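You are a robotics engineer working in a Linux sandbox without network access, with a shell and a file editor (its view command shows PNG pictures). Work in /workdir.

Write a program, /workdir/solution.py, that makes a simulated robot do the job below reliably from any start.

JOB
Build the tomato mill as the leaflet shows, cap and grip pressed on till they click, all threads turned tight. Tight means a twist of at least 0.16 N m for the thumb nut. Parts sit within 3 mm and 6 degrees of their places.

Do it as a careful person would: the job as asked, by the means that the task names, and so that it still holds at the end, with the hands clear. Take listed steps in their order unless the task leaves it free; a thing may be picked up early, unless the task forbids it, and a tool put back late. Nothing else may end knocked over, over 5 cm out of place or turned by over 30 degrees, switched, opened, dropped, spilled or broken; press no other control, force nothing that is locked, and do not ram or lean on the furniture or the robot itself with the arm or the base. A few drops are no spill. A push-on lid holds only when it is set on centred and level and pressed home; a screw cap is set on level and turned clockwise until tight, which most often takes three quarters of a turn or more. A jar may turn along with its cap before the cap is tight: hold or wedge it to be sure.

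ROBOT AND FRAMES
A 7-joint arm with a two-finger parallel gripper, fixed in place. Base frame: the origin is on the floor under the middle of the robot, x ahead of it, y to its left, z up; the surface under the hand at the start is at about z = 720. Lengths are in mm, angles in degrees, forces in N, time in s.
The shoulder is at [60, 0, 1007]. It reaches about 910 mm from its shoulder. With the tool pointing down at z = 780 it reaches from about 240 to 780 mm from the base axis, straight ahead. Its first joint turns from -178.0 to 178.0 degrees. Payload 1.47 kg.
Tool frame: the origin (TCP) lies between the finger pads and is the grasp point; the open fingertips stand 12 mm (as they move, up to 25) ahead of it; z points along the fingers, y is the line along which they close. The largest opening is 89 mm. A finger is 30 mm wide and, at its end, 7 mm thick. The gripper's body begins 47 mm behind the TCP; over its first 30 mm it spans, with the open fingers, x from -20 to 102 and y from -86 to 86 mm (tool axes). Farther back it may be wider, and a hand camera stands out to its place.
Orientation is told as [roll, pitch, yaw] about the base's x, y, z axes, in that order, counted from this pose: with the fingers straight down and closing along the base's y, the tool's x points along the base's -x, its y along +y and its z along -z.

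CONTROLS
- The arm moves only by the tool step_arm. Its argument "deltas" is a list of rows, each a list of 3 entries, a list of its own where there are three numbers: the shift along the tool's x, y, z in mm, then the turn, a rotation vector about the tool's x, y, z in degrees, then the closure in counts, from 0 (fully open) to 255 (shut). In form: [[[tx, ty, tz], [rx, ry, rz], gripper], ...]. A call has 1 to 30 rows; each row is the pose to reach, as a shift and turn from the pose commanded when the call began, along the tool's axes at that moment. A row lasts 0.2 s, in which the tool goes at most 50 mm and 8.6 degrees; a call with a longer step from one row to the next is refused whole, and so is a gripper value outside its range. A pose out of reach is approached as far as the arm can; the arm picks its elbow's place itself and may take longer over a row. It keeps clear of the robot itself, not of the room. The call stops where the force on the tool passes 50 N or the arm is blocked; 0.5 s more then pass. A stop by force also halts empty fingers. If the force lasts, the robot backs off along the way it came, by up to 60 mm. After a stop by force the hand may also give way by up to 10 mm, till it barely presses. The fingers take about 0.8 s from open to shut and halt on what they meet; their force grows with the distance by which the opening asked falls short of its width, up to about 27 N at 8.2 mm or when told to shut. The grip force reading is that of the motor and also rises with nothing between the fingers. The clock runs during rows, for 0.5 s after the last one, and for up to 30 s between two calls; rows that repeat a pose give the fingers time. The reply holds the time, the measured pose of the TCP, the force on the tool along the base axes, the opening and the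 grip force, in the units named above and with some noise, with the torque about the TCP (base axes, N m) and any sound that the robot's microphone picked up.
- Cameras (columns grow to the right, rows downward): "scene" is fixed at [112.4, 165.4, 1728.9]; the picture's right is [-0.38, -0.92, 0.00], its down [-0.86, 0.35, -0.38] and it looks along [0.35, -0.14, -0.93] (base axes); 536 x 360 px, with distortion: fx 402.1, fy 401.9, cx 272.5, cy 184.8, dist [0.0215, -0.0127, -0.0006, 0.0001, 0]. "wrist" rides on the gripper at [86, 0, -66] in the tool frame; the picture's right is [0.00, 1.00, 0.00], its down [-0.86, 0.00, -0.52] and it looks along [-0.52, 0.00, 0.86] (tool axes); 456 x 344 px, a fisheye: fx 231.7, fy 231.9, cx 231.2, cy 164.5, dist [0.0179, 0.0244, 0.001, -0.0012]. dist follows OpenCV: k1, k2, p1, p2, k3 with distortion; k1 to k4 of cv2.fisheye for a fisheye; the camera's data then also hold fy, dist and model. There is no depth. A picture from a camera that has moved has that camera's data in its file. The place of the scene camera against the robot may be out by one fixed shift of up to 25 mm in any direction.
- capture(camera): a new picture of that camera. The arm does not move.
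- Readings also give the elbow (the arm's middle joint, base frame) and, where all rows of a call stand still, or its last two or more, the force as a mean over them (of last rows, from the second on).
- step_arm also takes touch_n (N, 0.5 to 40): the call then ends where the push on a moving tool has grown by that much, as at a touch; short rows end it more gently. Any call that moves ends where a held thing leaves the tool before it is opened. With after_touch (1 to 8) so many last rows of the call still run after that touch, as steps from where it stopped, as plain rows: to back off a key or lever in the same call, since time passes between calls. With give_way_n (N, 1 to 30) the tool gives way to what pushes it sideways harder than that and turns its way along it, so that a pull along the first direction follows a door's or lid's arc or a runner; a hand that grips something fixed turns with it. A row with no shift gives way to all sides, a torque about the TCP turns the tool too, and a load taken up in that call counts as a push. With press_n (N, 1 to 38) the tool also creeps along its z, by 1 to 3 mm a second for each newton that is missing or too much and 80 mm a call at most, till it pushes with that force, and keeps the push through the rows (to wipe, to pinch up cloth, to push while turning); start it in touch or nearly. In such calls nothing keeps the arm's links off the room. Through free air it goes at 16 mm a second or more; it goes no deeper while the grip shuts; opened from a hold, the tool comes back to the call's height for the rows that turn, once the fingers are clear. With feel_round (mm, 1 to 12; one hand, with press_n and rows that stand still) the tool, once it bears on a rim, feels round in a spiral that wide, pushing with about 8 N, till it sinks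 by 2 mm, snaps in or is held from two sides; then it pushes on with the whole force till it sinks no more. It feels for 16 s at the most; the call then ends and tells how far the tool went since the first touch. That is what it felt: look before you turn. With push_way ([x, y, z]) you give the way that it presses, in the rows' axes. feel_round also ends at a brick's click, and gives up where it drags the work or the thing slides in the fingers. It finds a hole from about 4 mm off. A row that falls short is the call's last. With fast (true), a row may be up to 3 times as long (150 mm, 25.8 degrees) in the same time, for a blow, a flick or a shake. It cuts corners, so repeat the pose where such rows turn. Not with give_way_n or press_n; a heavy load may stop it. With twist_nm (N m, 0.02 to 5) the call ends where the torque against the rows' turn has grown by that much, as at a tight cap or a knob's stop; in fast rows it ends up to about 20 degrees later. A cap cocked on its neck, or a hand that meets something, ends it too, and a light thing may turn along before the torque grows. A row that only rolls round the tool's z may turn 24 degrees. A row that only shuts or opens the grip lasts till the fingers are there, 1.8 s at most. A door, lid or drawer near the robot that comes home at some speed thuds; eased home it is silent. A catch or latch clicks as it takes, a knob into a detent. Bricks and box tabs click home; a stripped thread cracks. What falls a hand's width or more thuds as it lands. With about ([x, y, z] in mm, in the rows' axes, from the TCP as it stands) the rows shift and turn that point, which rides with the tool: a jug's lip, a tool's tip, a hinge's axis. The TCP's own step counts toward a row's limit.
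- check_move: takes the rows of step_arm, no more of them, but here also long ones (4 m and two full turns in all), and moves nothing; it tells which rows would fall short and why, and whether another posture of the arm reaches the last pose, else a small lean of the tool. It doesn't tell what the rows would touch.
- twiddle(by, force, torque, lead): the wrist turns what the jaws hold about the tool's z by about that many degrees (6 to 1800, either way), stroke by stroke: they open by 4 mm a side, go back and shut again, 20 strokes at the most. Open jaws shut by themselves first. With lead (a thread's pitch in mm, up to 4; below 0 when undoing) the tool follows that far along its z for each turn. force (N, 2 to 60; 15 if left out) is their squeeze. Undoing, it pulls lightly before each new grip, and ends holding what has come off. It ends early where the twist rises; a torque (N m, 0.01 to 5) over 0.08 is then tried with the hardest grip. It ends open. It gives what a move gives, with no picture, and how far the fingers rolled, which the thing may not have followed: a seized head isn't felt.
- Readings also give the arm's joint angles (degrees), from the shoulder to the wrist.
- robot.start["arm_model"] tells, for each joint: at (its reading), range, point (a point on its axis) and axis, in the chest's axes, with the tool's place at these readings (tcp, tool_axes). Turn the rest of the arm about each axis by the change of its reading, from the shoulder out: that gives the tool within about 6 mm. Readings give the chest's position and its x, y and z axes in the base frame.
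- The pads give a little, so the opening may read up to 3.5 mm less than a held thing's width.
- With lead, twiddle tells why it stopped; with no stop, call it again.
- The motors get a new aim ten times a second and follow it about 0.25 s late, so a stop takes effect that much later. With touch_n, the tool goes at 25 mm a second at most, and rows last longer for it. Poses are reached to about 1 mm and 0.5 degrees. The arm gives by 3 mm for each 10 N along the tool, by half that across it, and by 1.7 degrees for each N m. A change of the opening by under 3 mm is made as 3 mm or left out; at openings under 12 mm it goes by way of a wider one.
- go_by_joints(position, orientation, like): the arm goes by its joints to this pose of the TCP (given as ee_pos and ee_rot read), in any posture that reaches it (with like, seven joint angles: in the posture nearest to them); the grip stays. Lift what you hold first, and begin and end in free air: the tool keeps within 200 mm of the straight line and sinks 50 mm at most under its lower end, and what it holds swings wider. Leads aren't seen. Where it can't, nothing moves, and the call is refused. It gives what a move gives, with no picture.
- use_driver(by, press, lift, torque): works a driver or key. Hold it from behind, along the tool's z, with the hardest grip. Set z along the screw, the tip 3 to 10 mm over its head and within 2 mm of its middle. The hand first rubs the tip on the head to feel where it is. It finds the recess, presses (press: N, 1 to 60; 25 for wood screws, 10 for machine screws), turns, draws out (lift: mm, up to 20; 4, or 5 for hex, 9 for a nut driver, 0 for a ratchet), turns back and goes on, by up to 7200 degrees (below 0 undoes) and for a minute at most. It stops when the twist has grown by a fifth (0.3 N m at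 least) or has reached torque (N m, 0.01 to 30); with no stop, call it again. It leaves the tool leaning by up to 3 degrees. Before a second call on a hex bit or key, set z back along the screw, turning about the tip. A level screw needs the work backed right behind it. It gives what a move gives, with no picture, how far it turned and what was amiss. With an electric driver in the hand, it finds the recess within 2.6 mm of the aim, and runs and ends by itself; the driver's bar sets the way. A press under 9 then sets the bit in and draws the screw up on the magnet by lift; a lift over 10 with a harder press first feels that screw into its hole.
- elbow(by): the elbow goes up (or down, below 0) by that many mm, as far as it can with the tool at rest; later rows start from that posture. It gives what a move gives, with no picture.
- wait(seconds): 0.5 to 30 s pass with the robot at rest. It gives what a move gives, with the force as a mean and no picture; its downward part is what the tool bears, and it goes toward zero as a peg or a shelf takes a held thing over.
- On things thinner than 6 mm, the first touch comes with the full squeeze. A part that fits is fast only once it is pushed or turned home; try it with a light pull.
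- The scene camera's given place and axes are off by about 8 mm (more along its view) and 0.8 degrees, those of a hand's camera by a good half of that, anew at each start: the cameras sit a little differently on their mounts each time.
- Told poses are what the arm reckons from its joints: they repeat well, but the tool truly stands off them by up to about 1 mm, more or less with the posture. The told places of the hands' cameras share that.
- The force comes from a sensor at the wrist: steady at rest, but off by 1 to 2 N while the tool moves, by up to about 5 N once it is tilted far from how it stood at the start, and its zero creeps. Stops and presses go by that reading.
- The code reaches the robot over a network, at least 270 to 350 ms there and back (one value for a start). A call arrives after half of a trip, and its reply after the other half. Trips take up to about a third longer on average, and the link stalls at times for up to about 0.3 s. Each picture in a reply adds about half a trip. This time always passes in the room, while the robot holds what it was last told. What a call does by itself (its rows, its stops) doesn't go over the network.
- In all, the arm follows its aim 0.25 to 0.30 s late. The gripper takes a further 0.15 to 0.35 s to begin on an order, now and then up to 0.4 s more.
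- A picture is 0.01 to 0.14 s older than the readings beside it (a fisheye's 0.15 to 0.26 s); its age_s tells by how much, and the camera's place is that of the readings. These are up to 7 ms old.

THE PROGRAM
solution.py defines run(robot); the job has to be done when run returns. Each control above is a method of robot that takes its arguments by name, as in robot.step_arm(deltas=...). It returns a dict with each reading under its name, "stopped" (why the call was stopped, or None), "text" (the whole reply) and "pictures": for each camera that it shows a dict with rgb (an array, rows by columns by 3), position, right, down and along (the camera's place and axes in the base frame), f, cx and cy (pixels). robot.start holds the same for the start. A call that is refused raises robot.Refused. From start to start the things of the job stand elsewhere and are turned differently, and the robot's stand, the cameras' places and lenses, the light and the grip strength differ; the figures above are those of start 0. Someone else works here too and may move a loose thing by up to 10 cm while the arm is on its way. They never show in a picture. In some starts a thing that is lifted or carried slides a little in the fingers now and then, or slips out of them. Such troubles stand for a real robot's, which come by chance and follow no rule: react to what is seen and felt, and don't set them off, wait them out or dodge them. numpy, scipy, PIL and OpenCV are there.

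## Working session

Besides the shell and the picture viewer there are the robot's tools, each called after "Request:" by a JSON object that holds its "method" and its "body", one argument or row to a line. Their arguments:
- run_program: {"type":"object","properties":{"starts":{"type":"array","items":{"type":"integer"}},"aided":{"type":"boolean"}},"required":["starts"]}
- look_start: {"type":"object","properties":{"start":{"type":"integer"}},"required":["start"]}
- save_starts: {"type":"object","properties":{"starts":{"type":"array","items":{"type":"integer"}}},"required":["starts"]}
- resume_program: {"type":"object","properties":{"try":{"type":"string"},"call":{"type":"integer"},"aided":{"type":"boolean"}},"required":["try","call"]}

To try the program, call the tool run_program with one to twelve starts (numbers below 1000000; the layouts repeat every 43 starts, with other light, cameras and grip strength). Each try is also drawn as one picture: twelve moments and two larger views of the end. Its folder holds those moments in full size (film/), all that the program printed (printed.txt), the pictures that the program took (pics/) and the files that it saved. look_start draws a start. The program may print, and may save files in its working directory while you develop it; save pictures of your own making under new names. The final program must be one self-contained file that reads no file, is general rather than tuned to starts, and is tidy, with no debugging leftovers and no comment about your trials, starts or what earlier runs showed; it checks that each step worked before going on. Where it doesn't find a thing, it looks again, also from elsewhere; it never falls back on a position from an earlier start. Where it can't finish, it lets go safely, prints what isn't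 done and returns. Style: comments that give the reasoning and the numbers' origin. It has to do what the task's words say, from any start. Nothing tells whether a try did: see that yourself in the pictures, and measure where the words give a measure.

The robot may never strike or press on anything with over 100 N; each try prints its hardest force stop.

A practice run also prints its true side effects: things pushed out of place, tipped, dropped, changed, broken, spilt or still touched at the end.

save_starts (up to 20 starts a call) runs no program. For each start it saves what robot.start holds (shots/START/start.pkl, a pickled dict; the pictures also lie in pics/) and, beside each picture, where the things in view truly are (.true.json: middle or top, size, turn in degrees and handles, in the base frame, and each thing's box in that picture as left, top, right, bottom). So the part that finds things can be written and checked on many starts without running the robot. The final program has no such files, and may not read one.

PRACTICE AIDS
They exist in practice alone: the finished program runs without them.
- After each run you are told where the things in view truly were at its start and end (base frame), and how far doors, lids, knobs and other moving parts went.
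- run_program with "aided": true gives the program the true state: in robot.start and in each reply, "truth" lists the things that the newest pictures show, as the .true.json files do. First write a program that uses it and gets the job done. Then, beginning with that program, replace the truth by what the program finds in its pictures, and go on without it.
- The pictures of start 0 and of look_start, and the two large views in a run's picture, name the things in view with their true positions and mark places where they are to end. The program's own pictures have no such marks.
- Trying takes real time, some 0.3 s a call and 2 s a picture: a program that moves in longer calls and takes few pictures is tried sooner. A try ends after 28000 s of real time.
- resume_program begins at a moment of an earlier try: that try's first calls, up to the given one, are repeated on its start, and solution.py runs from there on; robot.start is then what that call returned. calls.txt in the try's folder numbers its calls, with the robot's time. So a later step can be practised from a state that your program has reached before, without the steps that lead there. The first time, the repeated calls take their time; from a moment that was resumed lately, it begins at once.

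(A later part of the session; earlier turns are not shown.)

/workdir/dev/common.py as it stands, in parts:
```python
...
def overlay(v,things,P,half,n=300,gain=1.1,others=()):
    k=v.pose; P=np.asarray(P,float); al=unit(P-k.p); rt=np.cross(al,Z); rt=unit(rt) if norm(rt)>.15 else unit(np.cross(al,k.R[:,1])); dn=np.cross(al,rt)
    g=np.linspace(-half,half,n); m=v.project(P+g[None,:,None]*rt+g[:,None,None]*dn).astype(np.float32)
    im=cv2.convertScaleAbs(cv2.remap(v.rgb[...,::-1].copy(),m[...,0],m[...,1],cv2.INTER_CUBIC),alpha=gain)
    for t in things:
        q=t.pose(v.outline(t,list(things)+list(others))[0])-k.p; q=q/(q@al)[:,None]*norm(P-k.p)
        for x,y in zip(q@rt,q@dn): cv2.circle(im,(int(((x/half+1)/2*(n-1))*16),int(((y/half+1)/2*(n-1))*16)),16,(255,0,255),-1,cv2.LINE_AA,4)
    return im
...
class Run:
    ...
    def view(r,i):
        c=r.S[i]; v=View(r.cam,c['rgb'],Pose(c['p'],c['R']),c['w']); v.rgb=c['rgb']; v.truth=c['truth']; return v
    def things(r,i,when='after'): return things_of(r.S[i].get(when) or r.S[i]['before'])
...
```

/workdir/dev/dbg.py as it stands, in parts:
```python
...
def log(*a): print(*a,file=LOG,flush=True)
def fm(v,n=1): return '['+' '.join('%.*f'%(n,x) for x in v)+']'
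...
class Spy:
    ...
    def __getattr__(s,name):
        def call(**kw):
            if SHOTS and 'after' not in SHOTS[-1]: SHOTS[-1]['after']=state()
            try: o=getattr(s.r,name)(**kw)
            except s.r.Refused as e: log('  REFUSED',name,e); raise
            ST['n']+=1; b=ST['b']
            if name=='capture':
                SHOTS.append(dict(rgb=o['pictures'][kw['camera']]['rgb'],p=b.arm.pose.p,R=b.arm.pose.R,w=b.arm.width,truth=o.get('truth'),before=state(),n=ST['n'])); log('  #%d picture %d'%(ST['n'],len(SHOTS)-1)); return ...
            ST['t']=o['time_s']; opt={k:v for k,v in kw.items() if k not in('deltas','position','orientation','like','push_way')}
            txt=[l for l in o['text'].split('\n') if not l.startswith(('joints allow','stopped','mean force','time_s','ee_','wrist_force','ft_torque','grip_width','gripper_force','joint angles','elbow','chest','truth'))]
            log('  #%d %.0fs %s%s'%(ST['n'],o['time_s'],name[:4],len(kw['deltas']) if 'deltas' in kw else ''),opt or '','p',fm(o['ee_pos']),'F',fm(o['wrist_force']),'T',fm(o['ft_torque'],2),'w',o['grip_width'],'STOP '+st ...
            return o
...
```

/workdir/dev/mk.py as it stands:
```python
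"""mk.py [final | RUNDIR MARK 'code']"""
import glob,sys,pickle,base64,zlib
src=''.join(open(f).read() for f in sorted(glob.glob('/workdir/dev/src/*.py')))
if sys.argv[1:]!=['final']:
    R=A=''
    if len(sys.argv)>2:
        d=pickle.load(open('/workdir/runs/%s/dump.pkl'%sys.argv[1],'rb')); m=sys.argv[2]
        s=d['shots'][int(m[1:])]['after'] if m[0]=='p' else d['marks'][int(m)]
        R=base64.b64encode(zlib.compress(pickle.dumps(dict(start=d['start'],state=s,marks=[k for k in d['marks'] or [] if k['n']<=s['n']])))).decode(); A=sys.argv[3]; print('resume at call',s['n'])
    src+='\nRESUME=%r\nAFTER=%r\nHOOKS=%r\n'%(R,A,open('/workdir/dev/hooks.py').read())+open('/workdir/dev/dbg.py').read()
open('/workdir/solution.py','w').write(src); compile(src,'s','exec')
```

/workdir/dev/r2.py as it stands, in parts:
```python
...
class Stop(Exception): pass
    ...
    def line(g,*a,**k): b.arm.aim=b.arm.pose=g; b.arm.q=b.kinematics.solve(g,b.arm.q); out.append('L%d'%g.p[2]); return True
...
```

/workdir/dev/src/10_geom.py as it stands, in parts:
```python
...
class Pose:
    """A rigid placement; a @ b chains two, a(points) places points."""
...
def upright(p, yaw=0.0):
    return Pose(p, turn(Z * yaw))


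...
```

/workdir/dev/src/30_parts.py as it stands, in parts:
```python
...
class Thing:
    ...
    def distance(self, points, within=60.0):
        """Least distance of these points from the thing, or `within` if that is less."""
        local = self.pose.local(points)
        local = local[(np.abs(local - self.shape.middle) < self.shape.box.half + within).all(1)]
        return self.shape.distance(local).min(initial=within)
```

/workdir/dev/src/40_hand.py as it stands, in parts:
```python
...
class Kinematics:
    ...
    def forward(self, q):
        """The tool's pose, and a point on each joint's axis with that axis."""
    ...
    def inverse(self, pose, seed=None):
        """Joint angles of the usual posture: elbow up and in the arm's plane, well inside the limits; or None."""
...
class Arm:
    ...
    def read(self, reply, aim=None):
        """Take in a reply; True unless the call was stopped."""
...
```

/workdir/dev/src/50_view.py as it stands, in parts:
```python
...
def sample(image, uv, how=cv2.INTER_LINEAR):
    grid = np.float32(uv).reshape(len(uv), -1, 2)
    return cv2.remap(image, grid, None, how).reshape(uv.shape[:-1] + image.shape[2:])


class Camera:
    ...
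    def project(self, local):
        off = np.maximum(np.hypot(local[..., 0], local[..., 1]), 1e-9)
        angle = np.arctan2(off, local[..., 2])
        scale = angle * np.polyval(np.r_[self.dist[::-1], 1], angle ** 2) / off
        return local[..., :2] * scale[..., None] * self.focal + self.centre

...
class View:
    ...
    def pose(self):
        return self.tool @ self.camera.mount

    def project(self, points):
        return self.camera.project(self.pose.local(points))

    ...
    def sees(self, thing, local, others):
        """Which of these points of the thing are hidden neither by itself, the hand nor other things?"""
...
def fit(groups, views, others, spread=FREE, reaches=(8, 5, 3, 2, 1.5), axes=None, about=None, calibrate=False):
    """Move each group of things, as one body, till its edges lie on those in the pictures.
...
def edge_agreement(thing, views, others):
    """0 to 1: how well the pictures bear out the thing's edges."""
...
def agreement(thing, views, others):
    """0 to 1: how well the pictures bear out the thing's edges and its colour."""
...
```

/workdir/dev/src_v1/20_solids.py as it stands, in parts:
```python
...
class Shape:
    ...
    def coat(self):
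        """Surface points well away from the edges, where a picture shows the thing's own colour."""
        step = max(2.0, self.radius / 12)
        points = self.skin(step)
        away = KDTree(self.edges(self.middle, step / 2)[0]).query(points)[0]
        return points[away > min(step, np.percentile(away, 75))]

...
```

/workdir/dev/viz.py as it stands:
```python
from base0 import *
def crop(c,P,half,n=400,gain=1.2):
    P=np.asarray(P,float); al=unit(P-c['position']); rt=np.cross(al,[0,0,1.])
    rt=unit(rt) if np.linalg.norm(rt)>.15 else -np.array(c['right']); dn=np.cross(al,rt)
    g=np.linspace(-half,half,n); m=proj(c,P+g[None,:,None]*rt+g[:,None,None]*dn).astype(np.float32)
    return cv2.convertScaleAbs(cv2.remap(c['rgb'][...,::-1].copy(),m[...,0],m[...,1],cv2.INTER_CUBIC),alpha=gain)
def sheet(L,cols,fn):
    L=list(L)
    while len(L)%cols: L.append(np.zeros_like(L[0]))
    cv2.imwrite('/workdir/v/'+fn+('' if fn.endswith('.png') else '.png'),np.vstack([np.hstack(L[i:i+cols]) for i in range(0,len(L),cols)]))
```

```bash
cd /workdir/runs; awk '/^take_stock/{f=1} f{print} /^survey/{exit}' 024_start36/log.txt | cut -c1-150; ls 024_start33/film; cat ../dev/common.py
```

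```text
take_stock    stand [376.4 319.3 806.9] tilt 0.0 yaw 43.8 err [0.4 -0.7 -1.1] true tilt 0 yaw -136
   board [562.7 151.7 724.0] tilt 0.2 yaw 135.0
   board [148.0 554.2 724.1] tilt 0.5 yaw 135.2
   leaflet [726.4 383.3 852.8] tilt 62.9 yaw -46.1
   hopper [91.1 442.9 762.0] tilt 0.5 yaw 5.3 err [1.1 -0.1 0.0] true tilt 0 yaw 5
   bowl [336.0 528.4 752.4] tilt 12.0 yaw 0.4 err [0.0 -0.6 0.4] true tilt 11 yaw 35
   paddle [591.6 45.2 792.4] tilt 0.6 yaw -35.5 err [0.6 0.2 0.4] true tilt 0 yaw -35
   sieve [217.9 727.1 739.5] tilt 10.8 yaw -0.6 err [0.9 0.1 0.5] true tilt 9 yaw -138
   bar [510.7 -35.6 733.0] tilt 16.4 yaw 129.8 err [-0.3 -0.6 1.0] true tilt 18 yaw 130
   weight [548.9 171.3 737.0] tilt 2.1 yaw 2.0 err [0.9 -0.7 -1.0] true tilt 0 yaw 127
   sleeve [526.1 289.8 739.3] tilt 0.8 yaw 2.0 err [0.1 -0.2 -0.7] true tilt 0 yaw -50
   sleeve [651.5 180.5 739.1] tilt 1.2 yaw 3.5 err [0.5 -0.5 -0.9] true tilt 0 yaw -141
   nut [690.8 230.4 737.1] tilt 1.9 yaw 0.0 err [0.8 -0.6 0.1] true tilt 0 yaw -170
   nut [714.8 156.9 736.0] tilt 2.2 yaw -4.0 err [1.8 -1.1 -1.0] true tilt 0 yaw -167
   cap [448.7 131.4 738.0] tilt 3.5 yaw -0.3 err [0.7 -0.6 0.0] true tilt 0 yaw -67
   bush [479.4 233.1 739.5] tilt 0.3 yaw -0.4 err [0.4 0.1 -0.5] true tilt 0 yaw -43
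   crank [-104.0 169.5 743.5] tilt 59.9 yaw 16.7 err [-457.0 83.5 14.5] true tilt 90 yaw -57
   grip [380.1 207.4 730.4] tilt 87.6 yaw -131.9 err [0.1 -0.6 -0.6] true tilt 90 yaw 134 (39.5s)
survey === call 19 (45.7s)
00_0s.png
01_74s.png
02_130s.png
03_184s.png
04_261s.png
05_368s.png
06_575s.png
07_789s.png
08_1045s.png
09_1222s.png
10_1575s.png
11_1779s.png
import glob,pickle,time,sys,os
D=os.path.dirname(os.path.abspath(__file__))
for f in sorted(glob.glob(D+'/src/*.py')): exec(compile(open(f).read(),f,'exec'))
from viz import sheet
NAMES={'mill stand':'stand','catch bowl':'bowl','red hopper':'hopper','sieve disc':'sieve','mill paddle':'paddle','press weight':'weight','orange sleeve':'sleeve','bridge bar':'bar','flanged bush':'bush','mill crank':'crank','thumb nut':'nut','red cap':'cap','wooden grip':'grip'}
def from_truth(t):
    k=NAMES[t['name']]; P=upright(t['centre'],t['yaw']); return Thing(k,P.shifted(-P.R@SHAPES[k].middle))
SETS=sorted(glob.glob(D+'/../runs/009_*/shots.pkl')+glob.glob(D+'/../runs/010_*/shots.pkl'),key=lambda s:int(s.split('start')[1].split('/')[0]))
def num(s): return int(s.split('start')[1].split('/')[0])
def load(f):
    S=pickle.load(open(f,'rb')); c=S[0]; cam=Camera(c,Pose(c['p'],c['R']))
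    V=[View(cam,c['rgb'],Pose(c['p'],c['R']),c['w']) for c in S]
    for v,c in zip(V,S): v.tag=c['tag']; v.truth=c['truth']; v.rgb=c['rgb']
    cam.balance(V[:5]); return cam,V
def overlay(v,things,P,half,n=300,gain=1.1,others=()):
    k=v.pose; P=np.asarray(P,float); al=unit(P-k.p); rt=np.cross(al,Z); rt=unit(rt) if norm(rt)>.15 else unit(np.cross(al,k.R[:,1])); dn=np.cross(al,rt)
    g=np.linspace(-half,half,n); m=v.project(P+g[None,:,None]*rt+g[:,None,None]*dn).astype(np.float32)
    im=cv2.convertScaleAbs(cv2.remap(v.rgb[...,::-1].copy(),m[...,0],m[...,1],cv2.INTER_CUBIC),alpha=gain)
    for t in things:
        q=t.pose(v.outline(t,list(things)+list(others))[0])-k.p; q=q/(q@al)[:,None]*norm(P-k.p)
        for x,y in zip(q@rt,q@dn): cv2.circle(im,(int(((x/half+1)/2*(n-1))*16),int(((y/half+1)/2*(n-1))*16)),16,(255,0,255),-1,cv2.LINE_AA,4)
    return im
def label(im,s):
    for i,l in enumerate(s.split('\n')): cv2.putText(im,l,(3,13+14*i),0,.45,(0,255,0))
    return im
def cached(n):
    f=[s for s in SETS if num(s)==n][0]; cam,V=load(f); p,R,T=pickle.load(open(D+'/cache_%d.pkl'%n,'rb')); cam.mount=Pose(p,R)
    return cam,V,[Thing(k,Pose(p,R)) for k,p,R in T]
def whole(v,things,s=2,pad=False):
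    im=cv2.resize(v.rgb[...,::-1],None,fx=s,fy=s,interpolation=cv2.INTER_CUBIC)
    for t in things:
        for x,y in v.project(t.pose(v.outline(t,things)[0])): cv2.circle(im,(int(((x+.5)*s-.5)*16),int(((y+.5)*s-.5)*16)),int(8*s**.7),(255,0,255),-1,cv2.LINE_AA,4)
    return im
def measure(items):
    """items: (thing, views, others); prints the mean size of each feature"""
    rows=[]
    for th,views,O in items:
        for v in views:
            o=v.outline(th,O)
            if len(o[0]): W,off,w,G=v.match(th,o,3); rows.append((o[0],o[1],G@th.pose.R,off,w))
    P,T,G,off,w=[np.concatenate(a) for a in zip(*rows)]; sh=th.shape; out=[]
    for s in sh.solids+sh.holes:
        if isinstance(s,Lathe):
            q=P-s.origin; r=np.hypot(q[:,0],q[:,1]); rad=unit(q*[1,1,0]); cur=[]
            for r0,z0 in s.outline:
                if r0: cur.append((f'({r0:g},{z0:g})',(abs(r-r0)<.01)&(abs(q[:,2]-z0)<.01),[rad,Z+0*rad],(r0,z0)))
            for (r0,z0),(r1,z1) in s.sides:
                if abs(z1-z0)>2.5: cur.append((f'side{r0:g},{z0:g}-{z1:g}',(abs(T[:,2])>.1)&(abs(r-r0-(r1-r0)*(q[:,2]-z0)/(z1-z0))<.01)&((q[:,2]-z0)*(q[:,2]-z1)<0),[rad],((r0+r1)/2,)))
            for nm,m,dirs,base in cur:
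                if (w[m]>.3).sum()<8: continue
                J=np.stack([(G*d).sum(1)[m] for d in dirs],1); x=np.zeros(len(dirs))
                for it in range(10): ww=w[m]/(1+((off[m]-J@x)/1.)**2)**2; x=np.linalg.solve((J.T*ww)@J+np.eye(len(x))*.1,(J.T*ww)@off[m])
                out.append(f'{nm}>{",".join(f"{a:.1f}" for a in x+base)}'+(f'@{s.origin[0]:g}' if s.origin[0] else '')+f'[{ww.sum():.0f}/{m.sum()}]')
        elif isinstance(s,Box):
            q=P-s.middle; on=abs(abs(q)-s.half)<.01; m=(on.sum(1)>=2)&(abs(q)<s.half+.01).all(1)
            if m.sum()<8: continue
            J=np.stack([G[m,k]*(on[m,k]&(q[m,k]*sg>0)) for k in range(3) for sg in (-1,1)],1); x=np.zeros(6)
            for it in range(10): ww=w[m]/(1+((off[m]-J@x)/1.)**2)**2; x=np.linalg.solve((J.T*ww)@J+np.eye(6)*.1,(J.T*ww)@off[m])
            out.append('box'+str((np.array([s.middle[k]+sg*s.half[k] for k in range(3) for sg in (-1,1)])+x).round(1).tolist()))
    print(th.kind,' '.join(out))
def things_of(s): return [Thing(k,Pose(p,R)) for k,p,R in s['things']]
class Run:
    def __init__(r,name):
        r.d=d=pickle.load(open(D+'/../runs/%s/dump.pkl'%name,'rb')); r.S=d['shots']; r.cam=Camera(d['start']['pictures']['wrist'],Pose()); r.kin=Kinematics(d['start'])
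        s=r.S[-1]['before']; r.cam.mount=Pose(*s['mount']); r.cam.white=s['white']
    def view(r,i):
        c=r.S[i]; v=View(r.cam,c['rgb'],Pose(c['p'],c['R']),c['w']); v.rgb=c['rgb']; v.truth=c['truth']; return v
    def things(r,i,when='after'): return things_of(r.S[i].get(when) or r.S[i]['before'])
    def held(r,i): return r.S[i]['before']['held']
```

View /workdir/runs/024_start36/film.png

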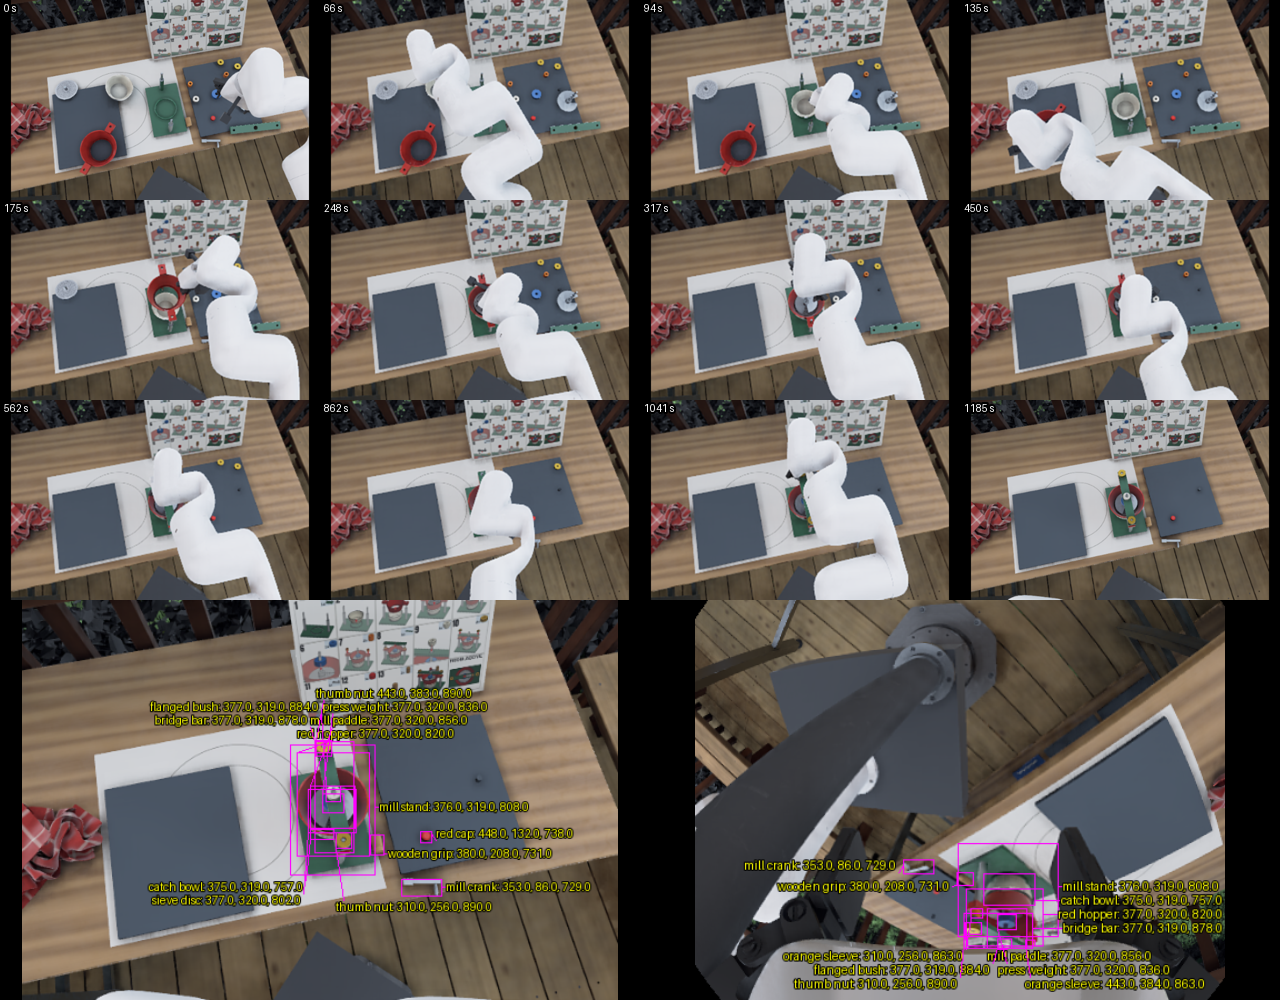

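```bash
cd /workdir/dev; cat > a1.py <<'E'
from common import *
np.set_printoptions(suppress=True,linewidth=200,precision=1)
r=Run('024_start33'); i=[k for k,s in enumerate(r.S) if s['n']==545][0]; c=r.S[i]; T=r.things(i,'before')
tool=Pose(c['p'],c['R']); tool.p=np.array([479.0,318.2,760.6]); q=r.kin.inverse(tool); print(q,tool.axis)
_,P,A=r.kin.forward(q); print(P); print(A)
for t in T:
    pts=np.vstack([np.linspace(P[3],P[4],8),P[5:]]); print(t.kind,t.middle,np.array([t.distance(p[None],200) for p in pts]))
m=r.d['start']['arm_model']; print({k:v for k,v in m.items() if k not in('at','range','point','axis')})
_,P,A=r.kin.forward(np.zeros(7)); print(P,A)
E
python a1.py; grep -n "forearm leant\|leant" /workdir/runs/0*/log.txt | cut -c1-60 | awk -F: '{print $1}' | sort | uniq -c; grep '#546' /workdir/runs/024_start33/log.txt
```

```text
[ 30.7  47.1   4.6 141.8  -3.7 -68.5  -4.6] [ 0.7  0.6 -0.5]
[[  60.     0.  1007. ]
 [  60.     0.  1007. ]
 [ 244.5  109.5 1206.5]
 [ 273.1  131.3 1168.3]
 [ 281.9  161.8  818.5]
 [ 281.9  161.8  818.5]
 [ 379.3  235.2  835.5]]
[[ 0.   0.   1. ]
 [-0.5  0.9  0. ]
 [ 0.6  0.4  0.7]
 [-0.6  0.8  0.1]
 [-0.2 -0.  -1. ]
 [-0.6  0.8  0.1]
 [ 0.7  0.6 -0.5]]
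stand [256.9 395.3 809.5] [200.  200.  200.  200.  183.  165.9 158.6 136.2 136.2 148.5]
board [491.9 223.  725.2] [200.  200.  200.  200.  200.  191.3 141.7  92.8  92.8 104.6]
board [ 89.1 621.8 724.9] [200. 200. 200. 200. 200. 200. 200. 200. 200. 200.]
leaflet [580.7 516.  853.2] [200. 200. 200. 200. 200. 200. 200. 200. 200. 200.]
grip [617.2 205.5 742.8] [200. 200. 200. 200. 200. 200. 200. 200. 200. 200.]
bowl [256.4 395.  759.6] [200.  200.  200.  200.  200.  200.  200.  180.7 180.7 153.3]
hopper [256.7 395.2 821.8] [200.  200.  200.  200.  190.5 162.2 146.1 143.4 143.4 132.2]
sieve [257.4 396.3 803.2] [200.  200.  200.  200.  200.  200.  200.  188.8 188.8 158.8]
peg [551.6 170.2 738.5] [200. 200. 200. 200. 200. 200. 200. 200. 200. 199.]
paddle [257.9 396.2 857.8] [200.  200.  200.  200.  200.  200.  200.  190.6 190.6 157.4]
weight [257.4 395.9 837.6] [200.  200.  200.  200.  200.  200.  200.  200.  200.  181.7]
sleeve [220.1 310.6 864.6] [200.  200.  200.  200.  187.1 164.2 154.6 155.3 155.3 167.3]
sleeve [294.  480.2 864.3] [200. 200. 200. 200. 200. 200. 200. 200. 200. 200.]
bar [257.2 395.1 879. ] [200.  200.  200.  200.  173.2 151.5 144.  150.9 150.9 165. ]
bush [257.6 395.7 885.6] [200. 200. 200. 200. 200. 200. 200. 200. 200. 195.]
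nut [220.9 310.  892.1] [200.  200.  200.  199.9 171.5 154.6 151.2 162.2 162.2 169.7]
nut [293.5 479.1 891.8] [200. 200. 200. 200. 200. 200. 200. 200. 200. 200.]
crank [246.  369.1 913.3] [200.  200.  200.  200.  196.5 183.2 180.8 190.8 190.8 180.7]
{'slides': [False, False, False, False, False, False, False], 'tcp': [476.5, 39.5, -3.1], 'tool_axes': [[-1.0, 0.0001, -0.0004], [0.0001, 1.0, -0.0007], [0.0004, -0.0007, -1.0]]}
[[  60.     0.  1007. ]
 [  60.     0.  1007. ]
 [  60.    -0.  1300. ]
 [ 112.5   -0.  1300. ]
 [  35.    -0.  1642.6]
 [  35.    -0.  1642.6]
 [ -41.    -0.  1739.6]] [[ 0.  0.  1.]
 [-0.  1.  0.]
 [-0.  0.  1.]
 [-0.  1. -0.]
 [-0.  0.  1.]
 [-0.  1. -0.]
 [-0.  0.  1.]]
      3 /workdir/runs/024_start33/log.txt
  #546 1529s step30 {'touch_n': 3} p [479.0 318.2 760.6] F [-0.5 -0.5 0.0] T [-0.01 -0.08 0.04] w 18.8 STOP stopped in row 27: the arm was blocked (forearm on something outside); the commanded pose is now the measured one the forearm leant on something, up to 50 N | hardest press of base, trunk or arm so far: 50 N | stops so far: 1
```

```bash
cd /workdir/runs; python - <<'E'
import cv2,numpy as np
a=[cv2.imread('024_start33/film/%s'%n) for n in ('03_184s.png','09_1222s.png','10_1575s.png')]+[cv2.imread('024_start36/film/'+sorted(__import__('os').listdir('024_start36/film'))[3])]
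print([x.shape for x in a]); cv2.imwrite('/workdir/v/arm.png',np.vstack([np.hstack(a[:2]),np.hstack(a[2:])]))
E
```

```text
[(400, 640, 3), (400, 640, 3), (400, 640, 3), (400, 640, 3)]
```

View /workdir/v/arm.png

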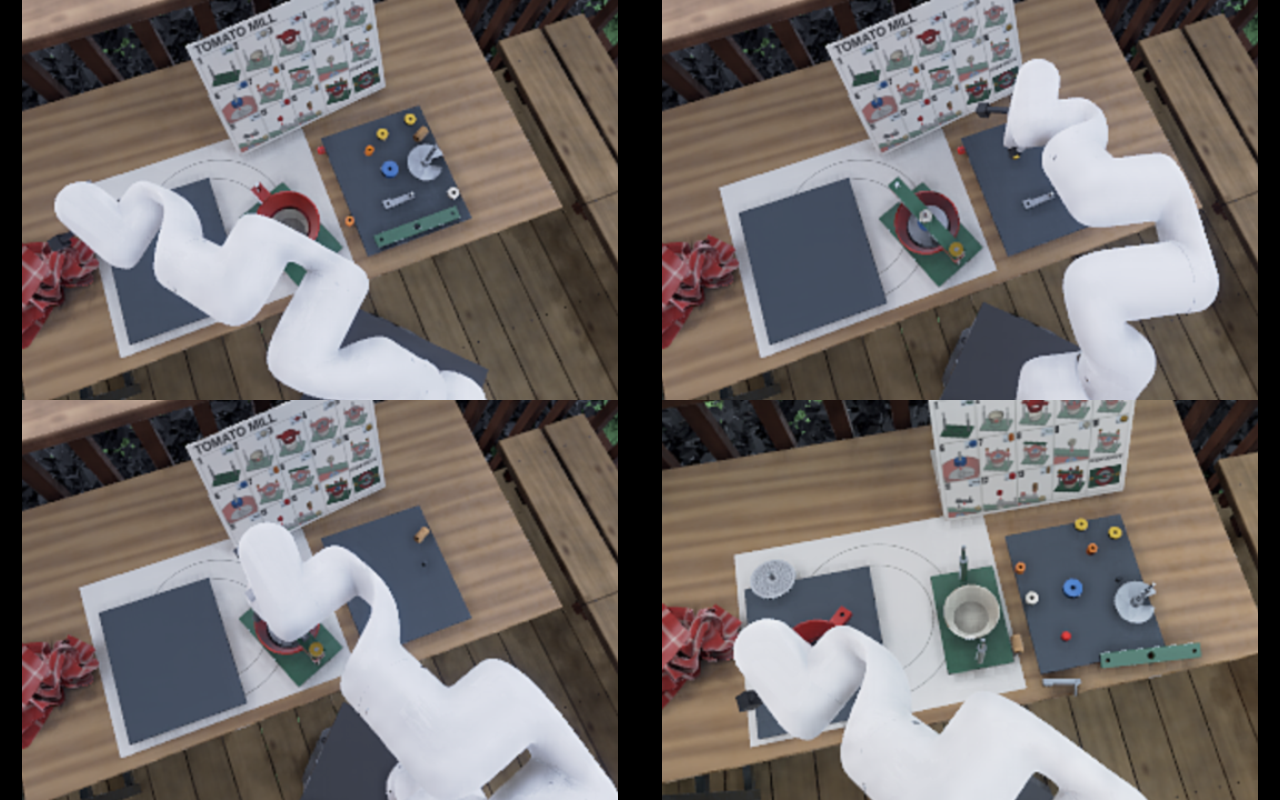

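```bash
cd /workdir/dev; python - <<'E'
s=open('dbg.py').read()
s=s.replace("'w',o['grip_width'],","'w',o['grip_width'],'q',fm(o['joint angles'],0),")
s=s.replace("log('  #%d picture %d'%(ST['n'],len(SHOTS)-1))","log('  #%d picture %d'%(ST['n'],len(SHOTS)-1),*[l for l in o['text'].split('\\n') if 'heard' in l])")
open('dbg.py','w').write(s)
E
i=$(python -c "
from common import *
r=Run('024_start33'); print([k for k,s in enumerate(r.S) if s['n']==545][0])"); python mk.py 024_start33 p$i '
import cv2
a=b.arm; a.counts=255
def pic(n): cv2.imwrite(n,b.robot.r.capture(camera="scene")["pictures"]["scene"]["rgb"][...,::-1])
pic("s0.png")
a.line(Pose((479,318.2,758),a.aim.R),1.2,touch_n=3)
pic("s1.png"); log(b.kinematics.forward(a.q)[1], b.robot.wait(seconds=0.5)["text"])
'
```

```text
resume at call 545
```

Request:
{"method": "resume_program", "body": {
  "try": "024_start33",
  "call": 545
}}

```text
start 33: the program ran to its end; ended at 1532 s after 5 calls; force stops 0; side effects: tm cap is still touched; picture: runs/025_start33/film.png
truly, at the start (base frame, mm): mill stand middle [257.0, 394.0, 808.0], turned 67.0 degrees; catch bowl middle [251.0, 708.0, 752.0], turned -44.0 degrees; red hopper middle [23.0, 520.0, 762.0], turned 159.0 degrees; sieve disc middle [105.0, 748.0, 741.0], turned -46.0 degrees; mill paddle middle [551.0, 170.0, 792.0], turned -45.0 degrees; press weight middle [501.0, 242.0, 738.0], turned 82.0 degrees; orange sleeve middle [524.0, 306.0, 740.0], turned -83.0 degrees; orange sleeve middle [342.0, 279.0, 730.0], turned 118.0 degrees; bridge bar middle [396.0, 127.0, 735.0], turned -45.0 degrees; flanged bush middle [507.0, 80.0, 740.0], turned -83.0 degrees; mill crank middle [438.0, 192.0, 747.0], turned -45.0 degrees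; thumb nut middle [578.0, 294.0, 737.0], turned 137.0 degrees; thumb nut middle [645.0, 246.0, 737.0], turned -134.0 degrees; red cap middle [479.0, 417.0, 729.0], turned 43.0 degrees; wooden grip middle [618.0, 207.0, 741.0], turned 170.0 degrees; mill parts board middle [491.0, 223.0, 733.0], turned -45.0 degrees
truly, at the end (base frame, mm): mill stand middle [257.0, 394.0, 808.0], turned 67.0 degrees; red hopper middle [257.0, 395.0, 820.0], turned 67.0 degrees; sieve disc middle [257.0, 396.0, 802.0], turned 37.0 degrees; mill paddle middle [258.0, 396.0, 856.0], turned -114.0 degrees; press weight middle [258.0, 396.0, 836.0], turned 94.0 degrees; bridge bar middle [257.0, 395.0, 878.0], turned 67.0 degrees; mill crank middle [246.0, 369.0, 911.0], turned -114.0 degrees; thumb nut middle [294.0, 479.0, 890.0], turned -171.0 degrees; thumb nut middle [221.0, 310.0, 890.0], turned 94.0 degrees; red cap middle [491.0, 328.0, 740.0], turned -20.0 degrees; wooden grip middle [617.0, 205.0, 741.0], turned -107.0 degrees; mill parts board middle [491.0, 223.0, 733.0], turned -45.0 degrees; mill leaflet middle [605.0, 544.0, 853.0], turned -37.0 degrees
```

```bash
cd /workdir/runs/025_start33; cat log.txt | cut -c1-330; python -c "
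import cv2,numpy as np
cv2.imwrite('/workdir/v/arm.png',cv2.resize(cv2.imread('s1.png'),None,fx=2,fy=2,interpolation=cv2.INTER_CUBIC))"
```

```text
  #546 1524s wait {'seconds': 0.5} p [480.2 318.8 786.6] F [0.1 0.2 0.0] T [-0.03 -0.05 0.03] w 18.8 q [29 41 6 144 -3 -65 -5]  
  #547 1530s step24 {'touch_n': 3} p [479.7 318.8 760.9] F [0.2 0.0 0.6] T [-0.02 -0.06 0.05] w 18.8 q [30 47 6 142 -4 -68 -6] STOP stopped in row 24: touch 
  #548 1532s wait {'seconds': 0.5} p [479.6 318.8 760.9] F [0.3 0.3 0.4] T [-0.03 -0.06 0.03] w 18.8 q [30 47 6 142 -4 -68 -6]  
[[  60.            0.012      1007.        ]
 [  60.            0.012      1007.        ]
 [ 246.64473934  106.04666082 1206.42380319]
 [ 274.99002111  128.10461592 1168.22888571]
 [ 281.84065749  163.14432862  818.81594627]
 [ 281.84065749  163.14432862  818.81594627]
 [ 380.00801122  235.57269742  835.85009684]] time_s: 1532.0
ee_pos: [479.6, 318.8, 760.9]
ee_rot: [0.1, 60.0, -140.1]
wrist_force: [0.3, 0.3, 0.4]
mean force: [0.31, 0.08, 0.45]
ft_torque: [-0.03, -0.06, 0.03]
grip_width: 18.8
gripper_force: 28.1
joint angles: [29.6, 47.1, 5.7, 141.7, -3.6, -68.3, -5.5]
elbow: [275.0, 127.9, 1167.9]
chest position: [-0.0, -0.0, 1007.0]
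chest axes: [[1.0, 0.0, 0.0], [0.0, 1.0, 0.0], [0.0, 0.0, 1.0]]
```

View /workdir/v/arm.png

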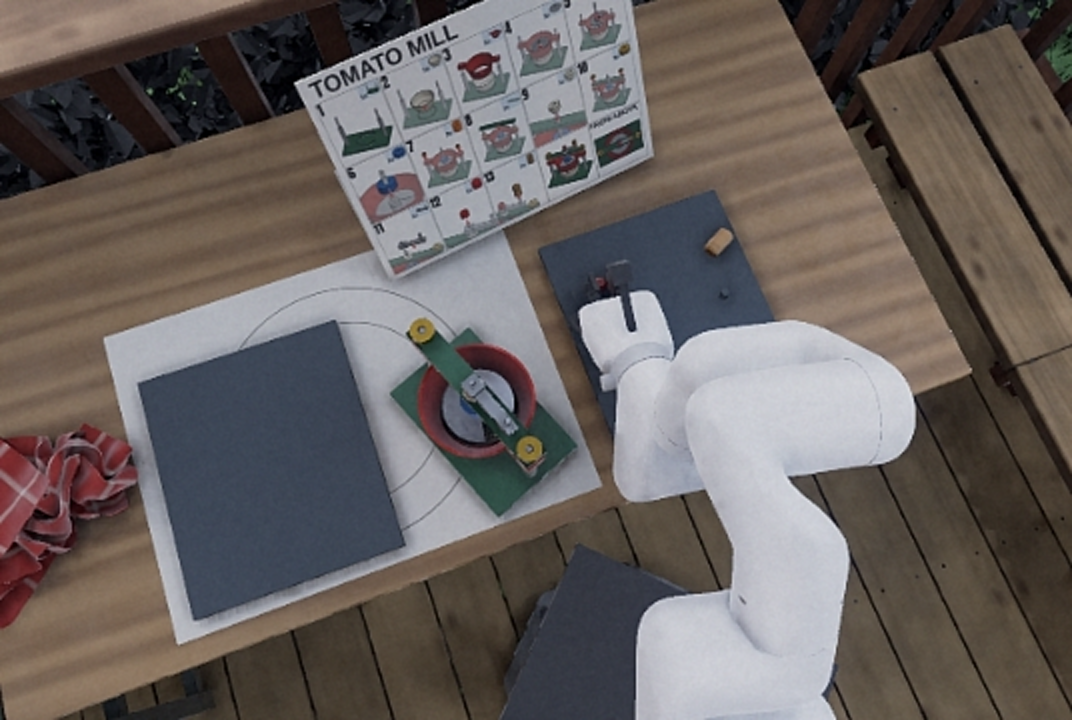

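```bash
cd /workdir/dev; cat > a2.py <<'E'
from common import *
r=Run('024_start33'); c=r.d['start']['pictures']['scene']
q=np.array([29.6, 47.1, 5.7, 141.7, -3.6, -68.3, -5.5]); tool,P,A=r.kin.forward(q)
R=np.array([c[k] for k in('right','down','along')]); K=np.array([[c['f'],0,c['cx']],[0,c.get('fy',c['f']),c['cy']],[0,0,1]])
def pr(p): return cv2.projectPoints((np.atleast_2d(p)-c['position'])@R.T,np.zeros(3),np.zeros(3),K,np.array(c['dist'],float))[0][:,0]
im=cv2.resize(cv2.imread('/workdir/runs/025_start33/s1.png'),None,fx=4,fy=4,interpolation=cv2.INTER_CUBIC)
def L(a,b,col): u=np.int32((pr(np.array([a,b]))+.5)*4); cv2.line(im,tuple(u[0]),tuple(u[1]),col,2,cv2.LINE_AA)
L(P[1],P[2],(255,0,0)); L(P[2],P[3],(255,0,0)); L(P[3],P[4],(0,0,255)); L(P[4],P[6],(0,160,0)); L(P[6],tool.p,(255,0,255)); L(P[6],P[6]-150*A[6],(255,0,255)); L(P[5]-100*A[5],P[5]+100*A[5],(0,200,255)); L(P[5],P[5]*[1,1,0]+Z*720,(0,0,0))
cv2.imwrite('/workdir/v/arm.png',im[400:1300,1000:1900])
E
python a2.py
```

```text
(no output)
```

View /workdir/v/arm.png

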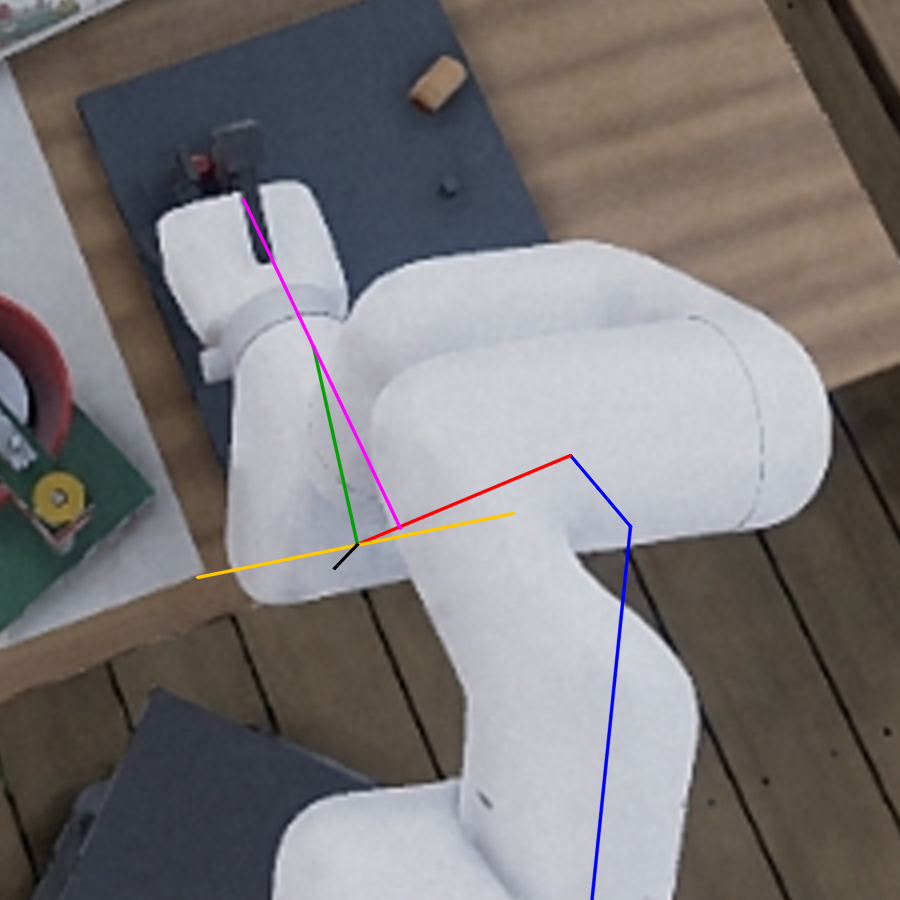

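```bash
cd /workdir/dev; i=$(python -c "
from common import *
r=Run('024_start33'); print([k for k,s in enumerate(r.S) if s['n']==545][0])"); python mk.py 024_start33 p$i '
a=b.arm; a.counts=255; K=b.kinematics
a.line(a.aim.shifted(Z*200))
for az,r,lean,side in ((38,490,66,0),(15,560,66,0),(15,600,78,0),(15,660,90,0),(5,620,80,35),(25,620,80,-35),(0,560,85,60),(35,560,85,-60)):
    R=turn(Z*(az+side))@turn(-Y*lean)@turn(Z*180)@DOWN
    t=Pose(K.shoulder*[1,1,0]+turn(Z*az)@(r*X)+Z*960,R); q=K.solve(t,[az,40,0,130,0,-50,0])
    if q is None: log("no ik"); continue
    a.by_joints(t,q); a.line(t.shifted(-Z*200),3,touch_n=5)
    _,P,A=K.forward(a.q); log("RESULT",az,r,lean,side,"wrist",fm(P[5]),"A4",fm(A[4],2),"A5",fm(A[5],2),"A6",fm(A[6],2),"tcp",fm(a.pose.p),a.stopped)
    a.line(t)
'
```

```text
resume at call 545
```

Request:
{"method": "resume_program", "body": {
  "try": "024_start33",
  "call": 545
}}

```text
start 33: the program ran to its end; ended at 1659 s after 36 calls; force stops 0; side effects: tm bridge is still touched; picture: runs/026_start33/film.png
truly, at the start (base frame, mm): mill stand middle [257.0, 394.0, 808.0], turned 67.0 degrees; catch bowl middle [251.0, 708.0, 752.0], turned -44.0 degrees; red hopper middle [23.0, 520.0, 762.0], turned 159.0 degrees; sieve disc middle [105.0, 748.0, 741.0], turned -46.0 degrees; mill paddle middle [551.0, 170.0, 792.0], turned -45.0 degrees; press weight middle [501.0, 242.0, 738.0], turned 82.0 degrees; orange sleeve middle [524.0, 306.0, 740.0], turned -83.0 degrees; orange sleeve middle [342.0, 279.0, 730.0], turned 118.0 degrees; bridge bar middle [396.0, 127.0, 735.0], turned -45.0 degrees; flanged bush middle [507.0, 80.0, 740.0], turned -83.0 degrees; mill crank middle [438.0, 192.0, 747.0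], turned -45.0 degrees; thumb nut middle [578.0, 294.0, 737.0], turned 137.0 degrees; thumb nut middle [645.0, 246.0, 737.0], turned -134.0 degrees; red cap middle [479.0, 417.0, 729.0], turned 43.0 degrees; wooden grip middle [618.0, 207.0, 741.0], turned 170.0 degrees; mill parts board middle [491.0, 223.0, 733.0], turned -45.0 degrees
truly, at the end (base frame, mm): mill stand middle [257.0, 395.0, 808.0], turned 67.0 degrees; red hopper middle [257.0, 396.0, 820.0], turned 67.0 degrees; sieve disc middle [257.0, 396.0, 802.0], turned 37.0 degrees; mill paddle middle [258.0, 396.0, 856.0], turned -113.0 degrees; press weight middle [257.0, 396.0, 836.0], turned 94.0 degrees; bridge bar middle [257.0, 395.0, 878.0], turned 67.0 degrees; mill crank middle [246.0, 369.0, 911.0], turned -113.0 degrees; thumb nut middle [294.0, 479.0, 890.0], turned -170.0 degrees; thumb nut middle [221.0, 310.0, 890.0], turned 95.0 degrees; red cap middle [621.0, 86.0, 728.0], turned -49.0 degrees; wooden grip middle [625.0, 209.0, 741.0], turned -107.0 degrees; mill parts board middle [499.0, 227.0, 733.0], turned -45.0 degrees; mill leaflet middle [605.0, 544.0, 853.0], turned -37.0 degrees
solution.py:1841: UserWarning: Gimbal lock detected. Setting third angle to zero since it is not possible to uniquely determine all angles.
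  ST['marks']=R.get('marks',[]); b.arm.wait(0.5); exec(AFTER,dict(globals(),b=b))
```

```bash
cd /workdir/runs/026_start33; grep 'RESULT\|no ik\|REFUSED' log.txt | cut -c1-260
```

```text
RESULT 38 490 66 0 wrist [239.3 150.5 792.4] A4 [-0.32 -0.09 -0.94] A5 [-0.57 0.81 0.11] A6 [0.72 0.56 -0.41] tcp [446.3 301.4 759.8] None
RESULT 15 560 66 0 wrist [352.6 79.4 789.8] A4 [-0.12 -0.02 -0.99] A5 [-0.25 0.97 0.02] A6 [0.88 0.24 -0.40] tcp [600.8 144.6 760.0] None
RESULT 15 600 78 0 wrist [390.3 89.9 874.8] A4 [0.12 0.05 -0.99] A5 [-0.26 0.97 0.02] A6 [0.94 0.26 -0.21] tcp [638.7 155.4 897.9] stopped in row 21: the held thing left the tool; the commanded pose is now the measured one
RESULT 15 660 90 0 wrist [463.2 108.7 767.0] A4 [0.16 0.05 -0.99] A5 [-0.26 0.96 0.00] A6 [0.96 0.26 0.02] tcp [700.3 172.1 847.6] stopped in row 14: the arm was blocked (hand on something outside); the commanded pose is now the measured one
RESULT 5 620 80 35 wrist [482.9 -127.2 748.5] A4 [0.22 -0.01 -0.97] A5 [-0.65 0.74 -0.16] A6 [0.76 0.63 -0.17] tcp [671.8 45.8 781.6] stopped in row 6: the arm was blocked (hand on something outside); the commanded pose is now the measured one
RESULT 25 620 80 -35 wrist [374.5 323.2 778.0] A4 [0.22 0.15 -0.96] A5 [0.20 0.96 0.20] A6 [0.97 -0.17 -0.17] tcp [624.5 264.1 809.6] stopped in row 25: the arm was blocked (forearm on something outside); the commanded pose is now the measured one
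RESULT 0 560 85 60 wrist [522.2 -234.8 721.6] A4 [0.42 -0.15 -0.89] A5 [-0.79 0.42 -0.44] A6 [0.50 0.86 -0.09] tcp [619.9 0.1 767.8] stopped in row 6: the force on the tool changed by as much as was asked; the commanded pose now lies on the row's line, as far 
RESULT 35 560 85 -60 wrist [340.7 463.1 940.4] A4 [0.37 0.53 -0.76] A5 [0.39 0.66 0.65] A6 [0.89 -0.46 -0.07] tcp [540.4 304.3 982.0] stopped in row 8: the arm was blocked (forearm on something outside); the commanded pose is now the measured one
```

```bash
cd /workdir/dev; cat > a3.py <<'E'
from common import *
r=Run('024_start39'); I=[k for k,s in enumerate(r.S) if 113<=s['n']<=117]; ims=[]
T=r.things(I[-1],'before'); th=[t for t in T if t.kind=='sieve'][0]; st=T[0]
th.pose=upright([*st.pose.p[:2],st.pose.p[2]+71]); V=[r.view(i) for i in I]
fit([[th]],V,T,(2,2,2,.02,.02,4),(6,4,3,2,1.5))
for v in V:
    print(edge_agreement(th,[v],T),agreement(th,[v],T)); ims+= [overlay(v,[],th.middle,75,400,1.0),overlay(v,[th],th.middle,75,400,1.0,T)]
    sk=th.shape.coat[v.sees(th,th.shape.coat,T)]; t=sample(v.tint,v.project(th.pose(sk)))-r.cam.white; print(np.percentile(t,[10,50,90],axis=0).round(2))
print(r.cam.white)
cv2.imwrite('/workdir/v/a.png',np.hstack(ims))
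E
python a3.py; cd ../runs; grep -h '^inspect' 015*/log.txt 021*/log.txt 024*/log.txt | sed -E 's/^inspect (True|False) off (\[[^]]*\]) sc ([0-9.]+) ([a-z]+) .*/\4 \1 \3/' | sort | awk '{k=$1; a[k]=a[k] " " ($2=="True"?"":"F") $3} END{for(k in a) print k, a[k]}' | sed 's/0\././g' | cut -c1-200;  grep -h '^locate' 015*/log.txt 021*/log.txt 024*/log.txt | grep -v NOT | sed -E 's/^locate ([a-z]+) .* sc \[([0-9.]+) ([0-9.]+).*/\1 \2 \3/' | awk '{printf "%s %.2f\n",$1,($2+$3)/2}' | sort | awk '{k=$1; a[k]=a[k] " " $2} END{for(k in a) print k, a[k]}' | sed 's/0\././g' | cut -c1-120
```

```text
0.7784678221107963 0.2535433987694241
[[ 0.01  0.05 -1.07]
 [ 0.02  0.06 -0.75]
 [ 0.07  0.07 -0.56]]
0.7139168363000898 0.22935268506500134
[[ 0.    0.05 -1.  ]
 [ 0.02  0.06 -0.76]
 [ 0.07  0.07 -0.58]]
[ 0.02462435 -0.01933599  5.1804686 ]
sieve  F.26 .32 .33 .37 .40 .40 .40 .43 .43 .44 .44 .44 .45 .46 .48 .49 .51 .51
cap  .62 .64 .67 .67 .67 .68 .68 .68 .69 .70 .70 .70 .70 .70 .71 .71
weight  .66 .66 .67 .67 .67 .68 .69 .70 .70 .70 .71 .72 .72 .73 .73 .74 .75
nut  .70 .71 .72 .72 .72 .73 .73 .73 .73 .73 .73 .74 .74 .75 .76 .77 .77 .77 .77 .78 .79 .79 .79 .80 .80 .80 .81
hopper  .62 .65 .66 .67 .67 .68 .69 .69 .69 .70 .70 .70 .70 .70 .71 .72 .73 .74
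bush  .72 .73 .74 .74 .75 .75 .76 .76 .76 .76 .77 .78 .78 .79 .80
crank  F.58 .51 .54 .54 .54 .55 .56 .56 .57 .58 .63
paddle  .59 .59 .60 .61 .62 .63 .63 .63 .63 .64 .64 .65 .66 .66 .66 .70 .70
bowl  F.49 .44 .46 .46 .46 .46 .47 .47 .47 .48 .48 .49 .49 .50 .50 .51 .51 .51 .52
sleeve  .59 .60 .60 .62 .62 .62 .63 .63 .63 .64 .64 .64 .64 .65 .65 .65 .65 .65 .65 .66 .66 .66 .66 .67 .67 .67 .67 .68 .68 .68 .69 .71
grip  .32 .32 .36 .36 .37 .38 .38 .39 .39 .40 .40 .40 .41 .41 .41 .42 .42 .42 .42 .43 .43 .43 .43 .43 .43 .44 .44 .44 .44 .44 .44 .45 .45 .45 .45 .47 .47 .47 .49 .50 .51 .51 .52 .53 .54 .54 .55 .56 .5
bar  F.01 .68 .68 .70 .71 .71 .71 .72 .73 .73 .74 .74 .75 .75 .78 .80
sieve  .59 .61 .61 .69 .70 .70 .71 .71 .73 .73 .75 .76 .76 .77 .77 .77 .78 .79 .80 .81
cap  .53 .58 .60 .63 .67 .67 .68 .70 .71 .72 .73 .73 .74 .76 .84
weight  .68 .75 .77 .78 .79 .79 .79 .80 .80 .80 .80 .80 .81 .81 .82 .82 .84 .85
nut  .49 .50 .53 .55 .59 .60 .60 .60 .60 .61 .61 .61 .61 .61 .61 .61 .62 .62 .62 .62 .62 .62 .62 .63 .63 .63 .63 .63 .64
hopper  .74 .76 .76 .76 .76 .76 .77 .77 .78 .78 .78 .79 .79 .80 .81 .81 .81 .82 .83 .85 .85
bush  .66 .66 .67 .68 .68 .69 .71 .71 .71 .72 .72 .73 .73 .74 .75 .76
crank  .35 .45 .48 .49 .50 .51 .52 .53 .53 .53 .55 .57 .59
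paddle  .65 .65 .69 .69 .69 .69 .69 .69 .70 .70 .70 .70 .71 .71 .71 .71 .74
bowl  .46 .47 .47 .47 .48 .48 .48 .49 .49 .49 .49 .50 .50 .51 .51 .52 .52 .52 .52 .52
sleeve  .60 .60 .61 .62 .63 .63 .64 .64 .64 .65 .66 .66 .66 .67 .67 .67 .68 .68 .68 .68 .68 .69 .69 .69 .69 .69 .69 .69 
grip  .23 .24 .24 .28 .29 .39 .39 .43 .49 .51 .53 .56 .57 .58 .64 .67
bar  .30 .30 .33 .33 .34 .35 .36 .36 .38 .40 .41 .72 .73 .74 .75 .75 .76 .76 .76 .77 .77 .77 .78 .78 .78 .78 .79 .80 .80
```

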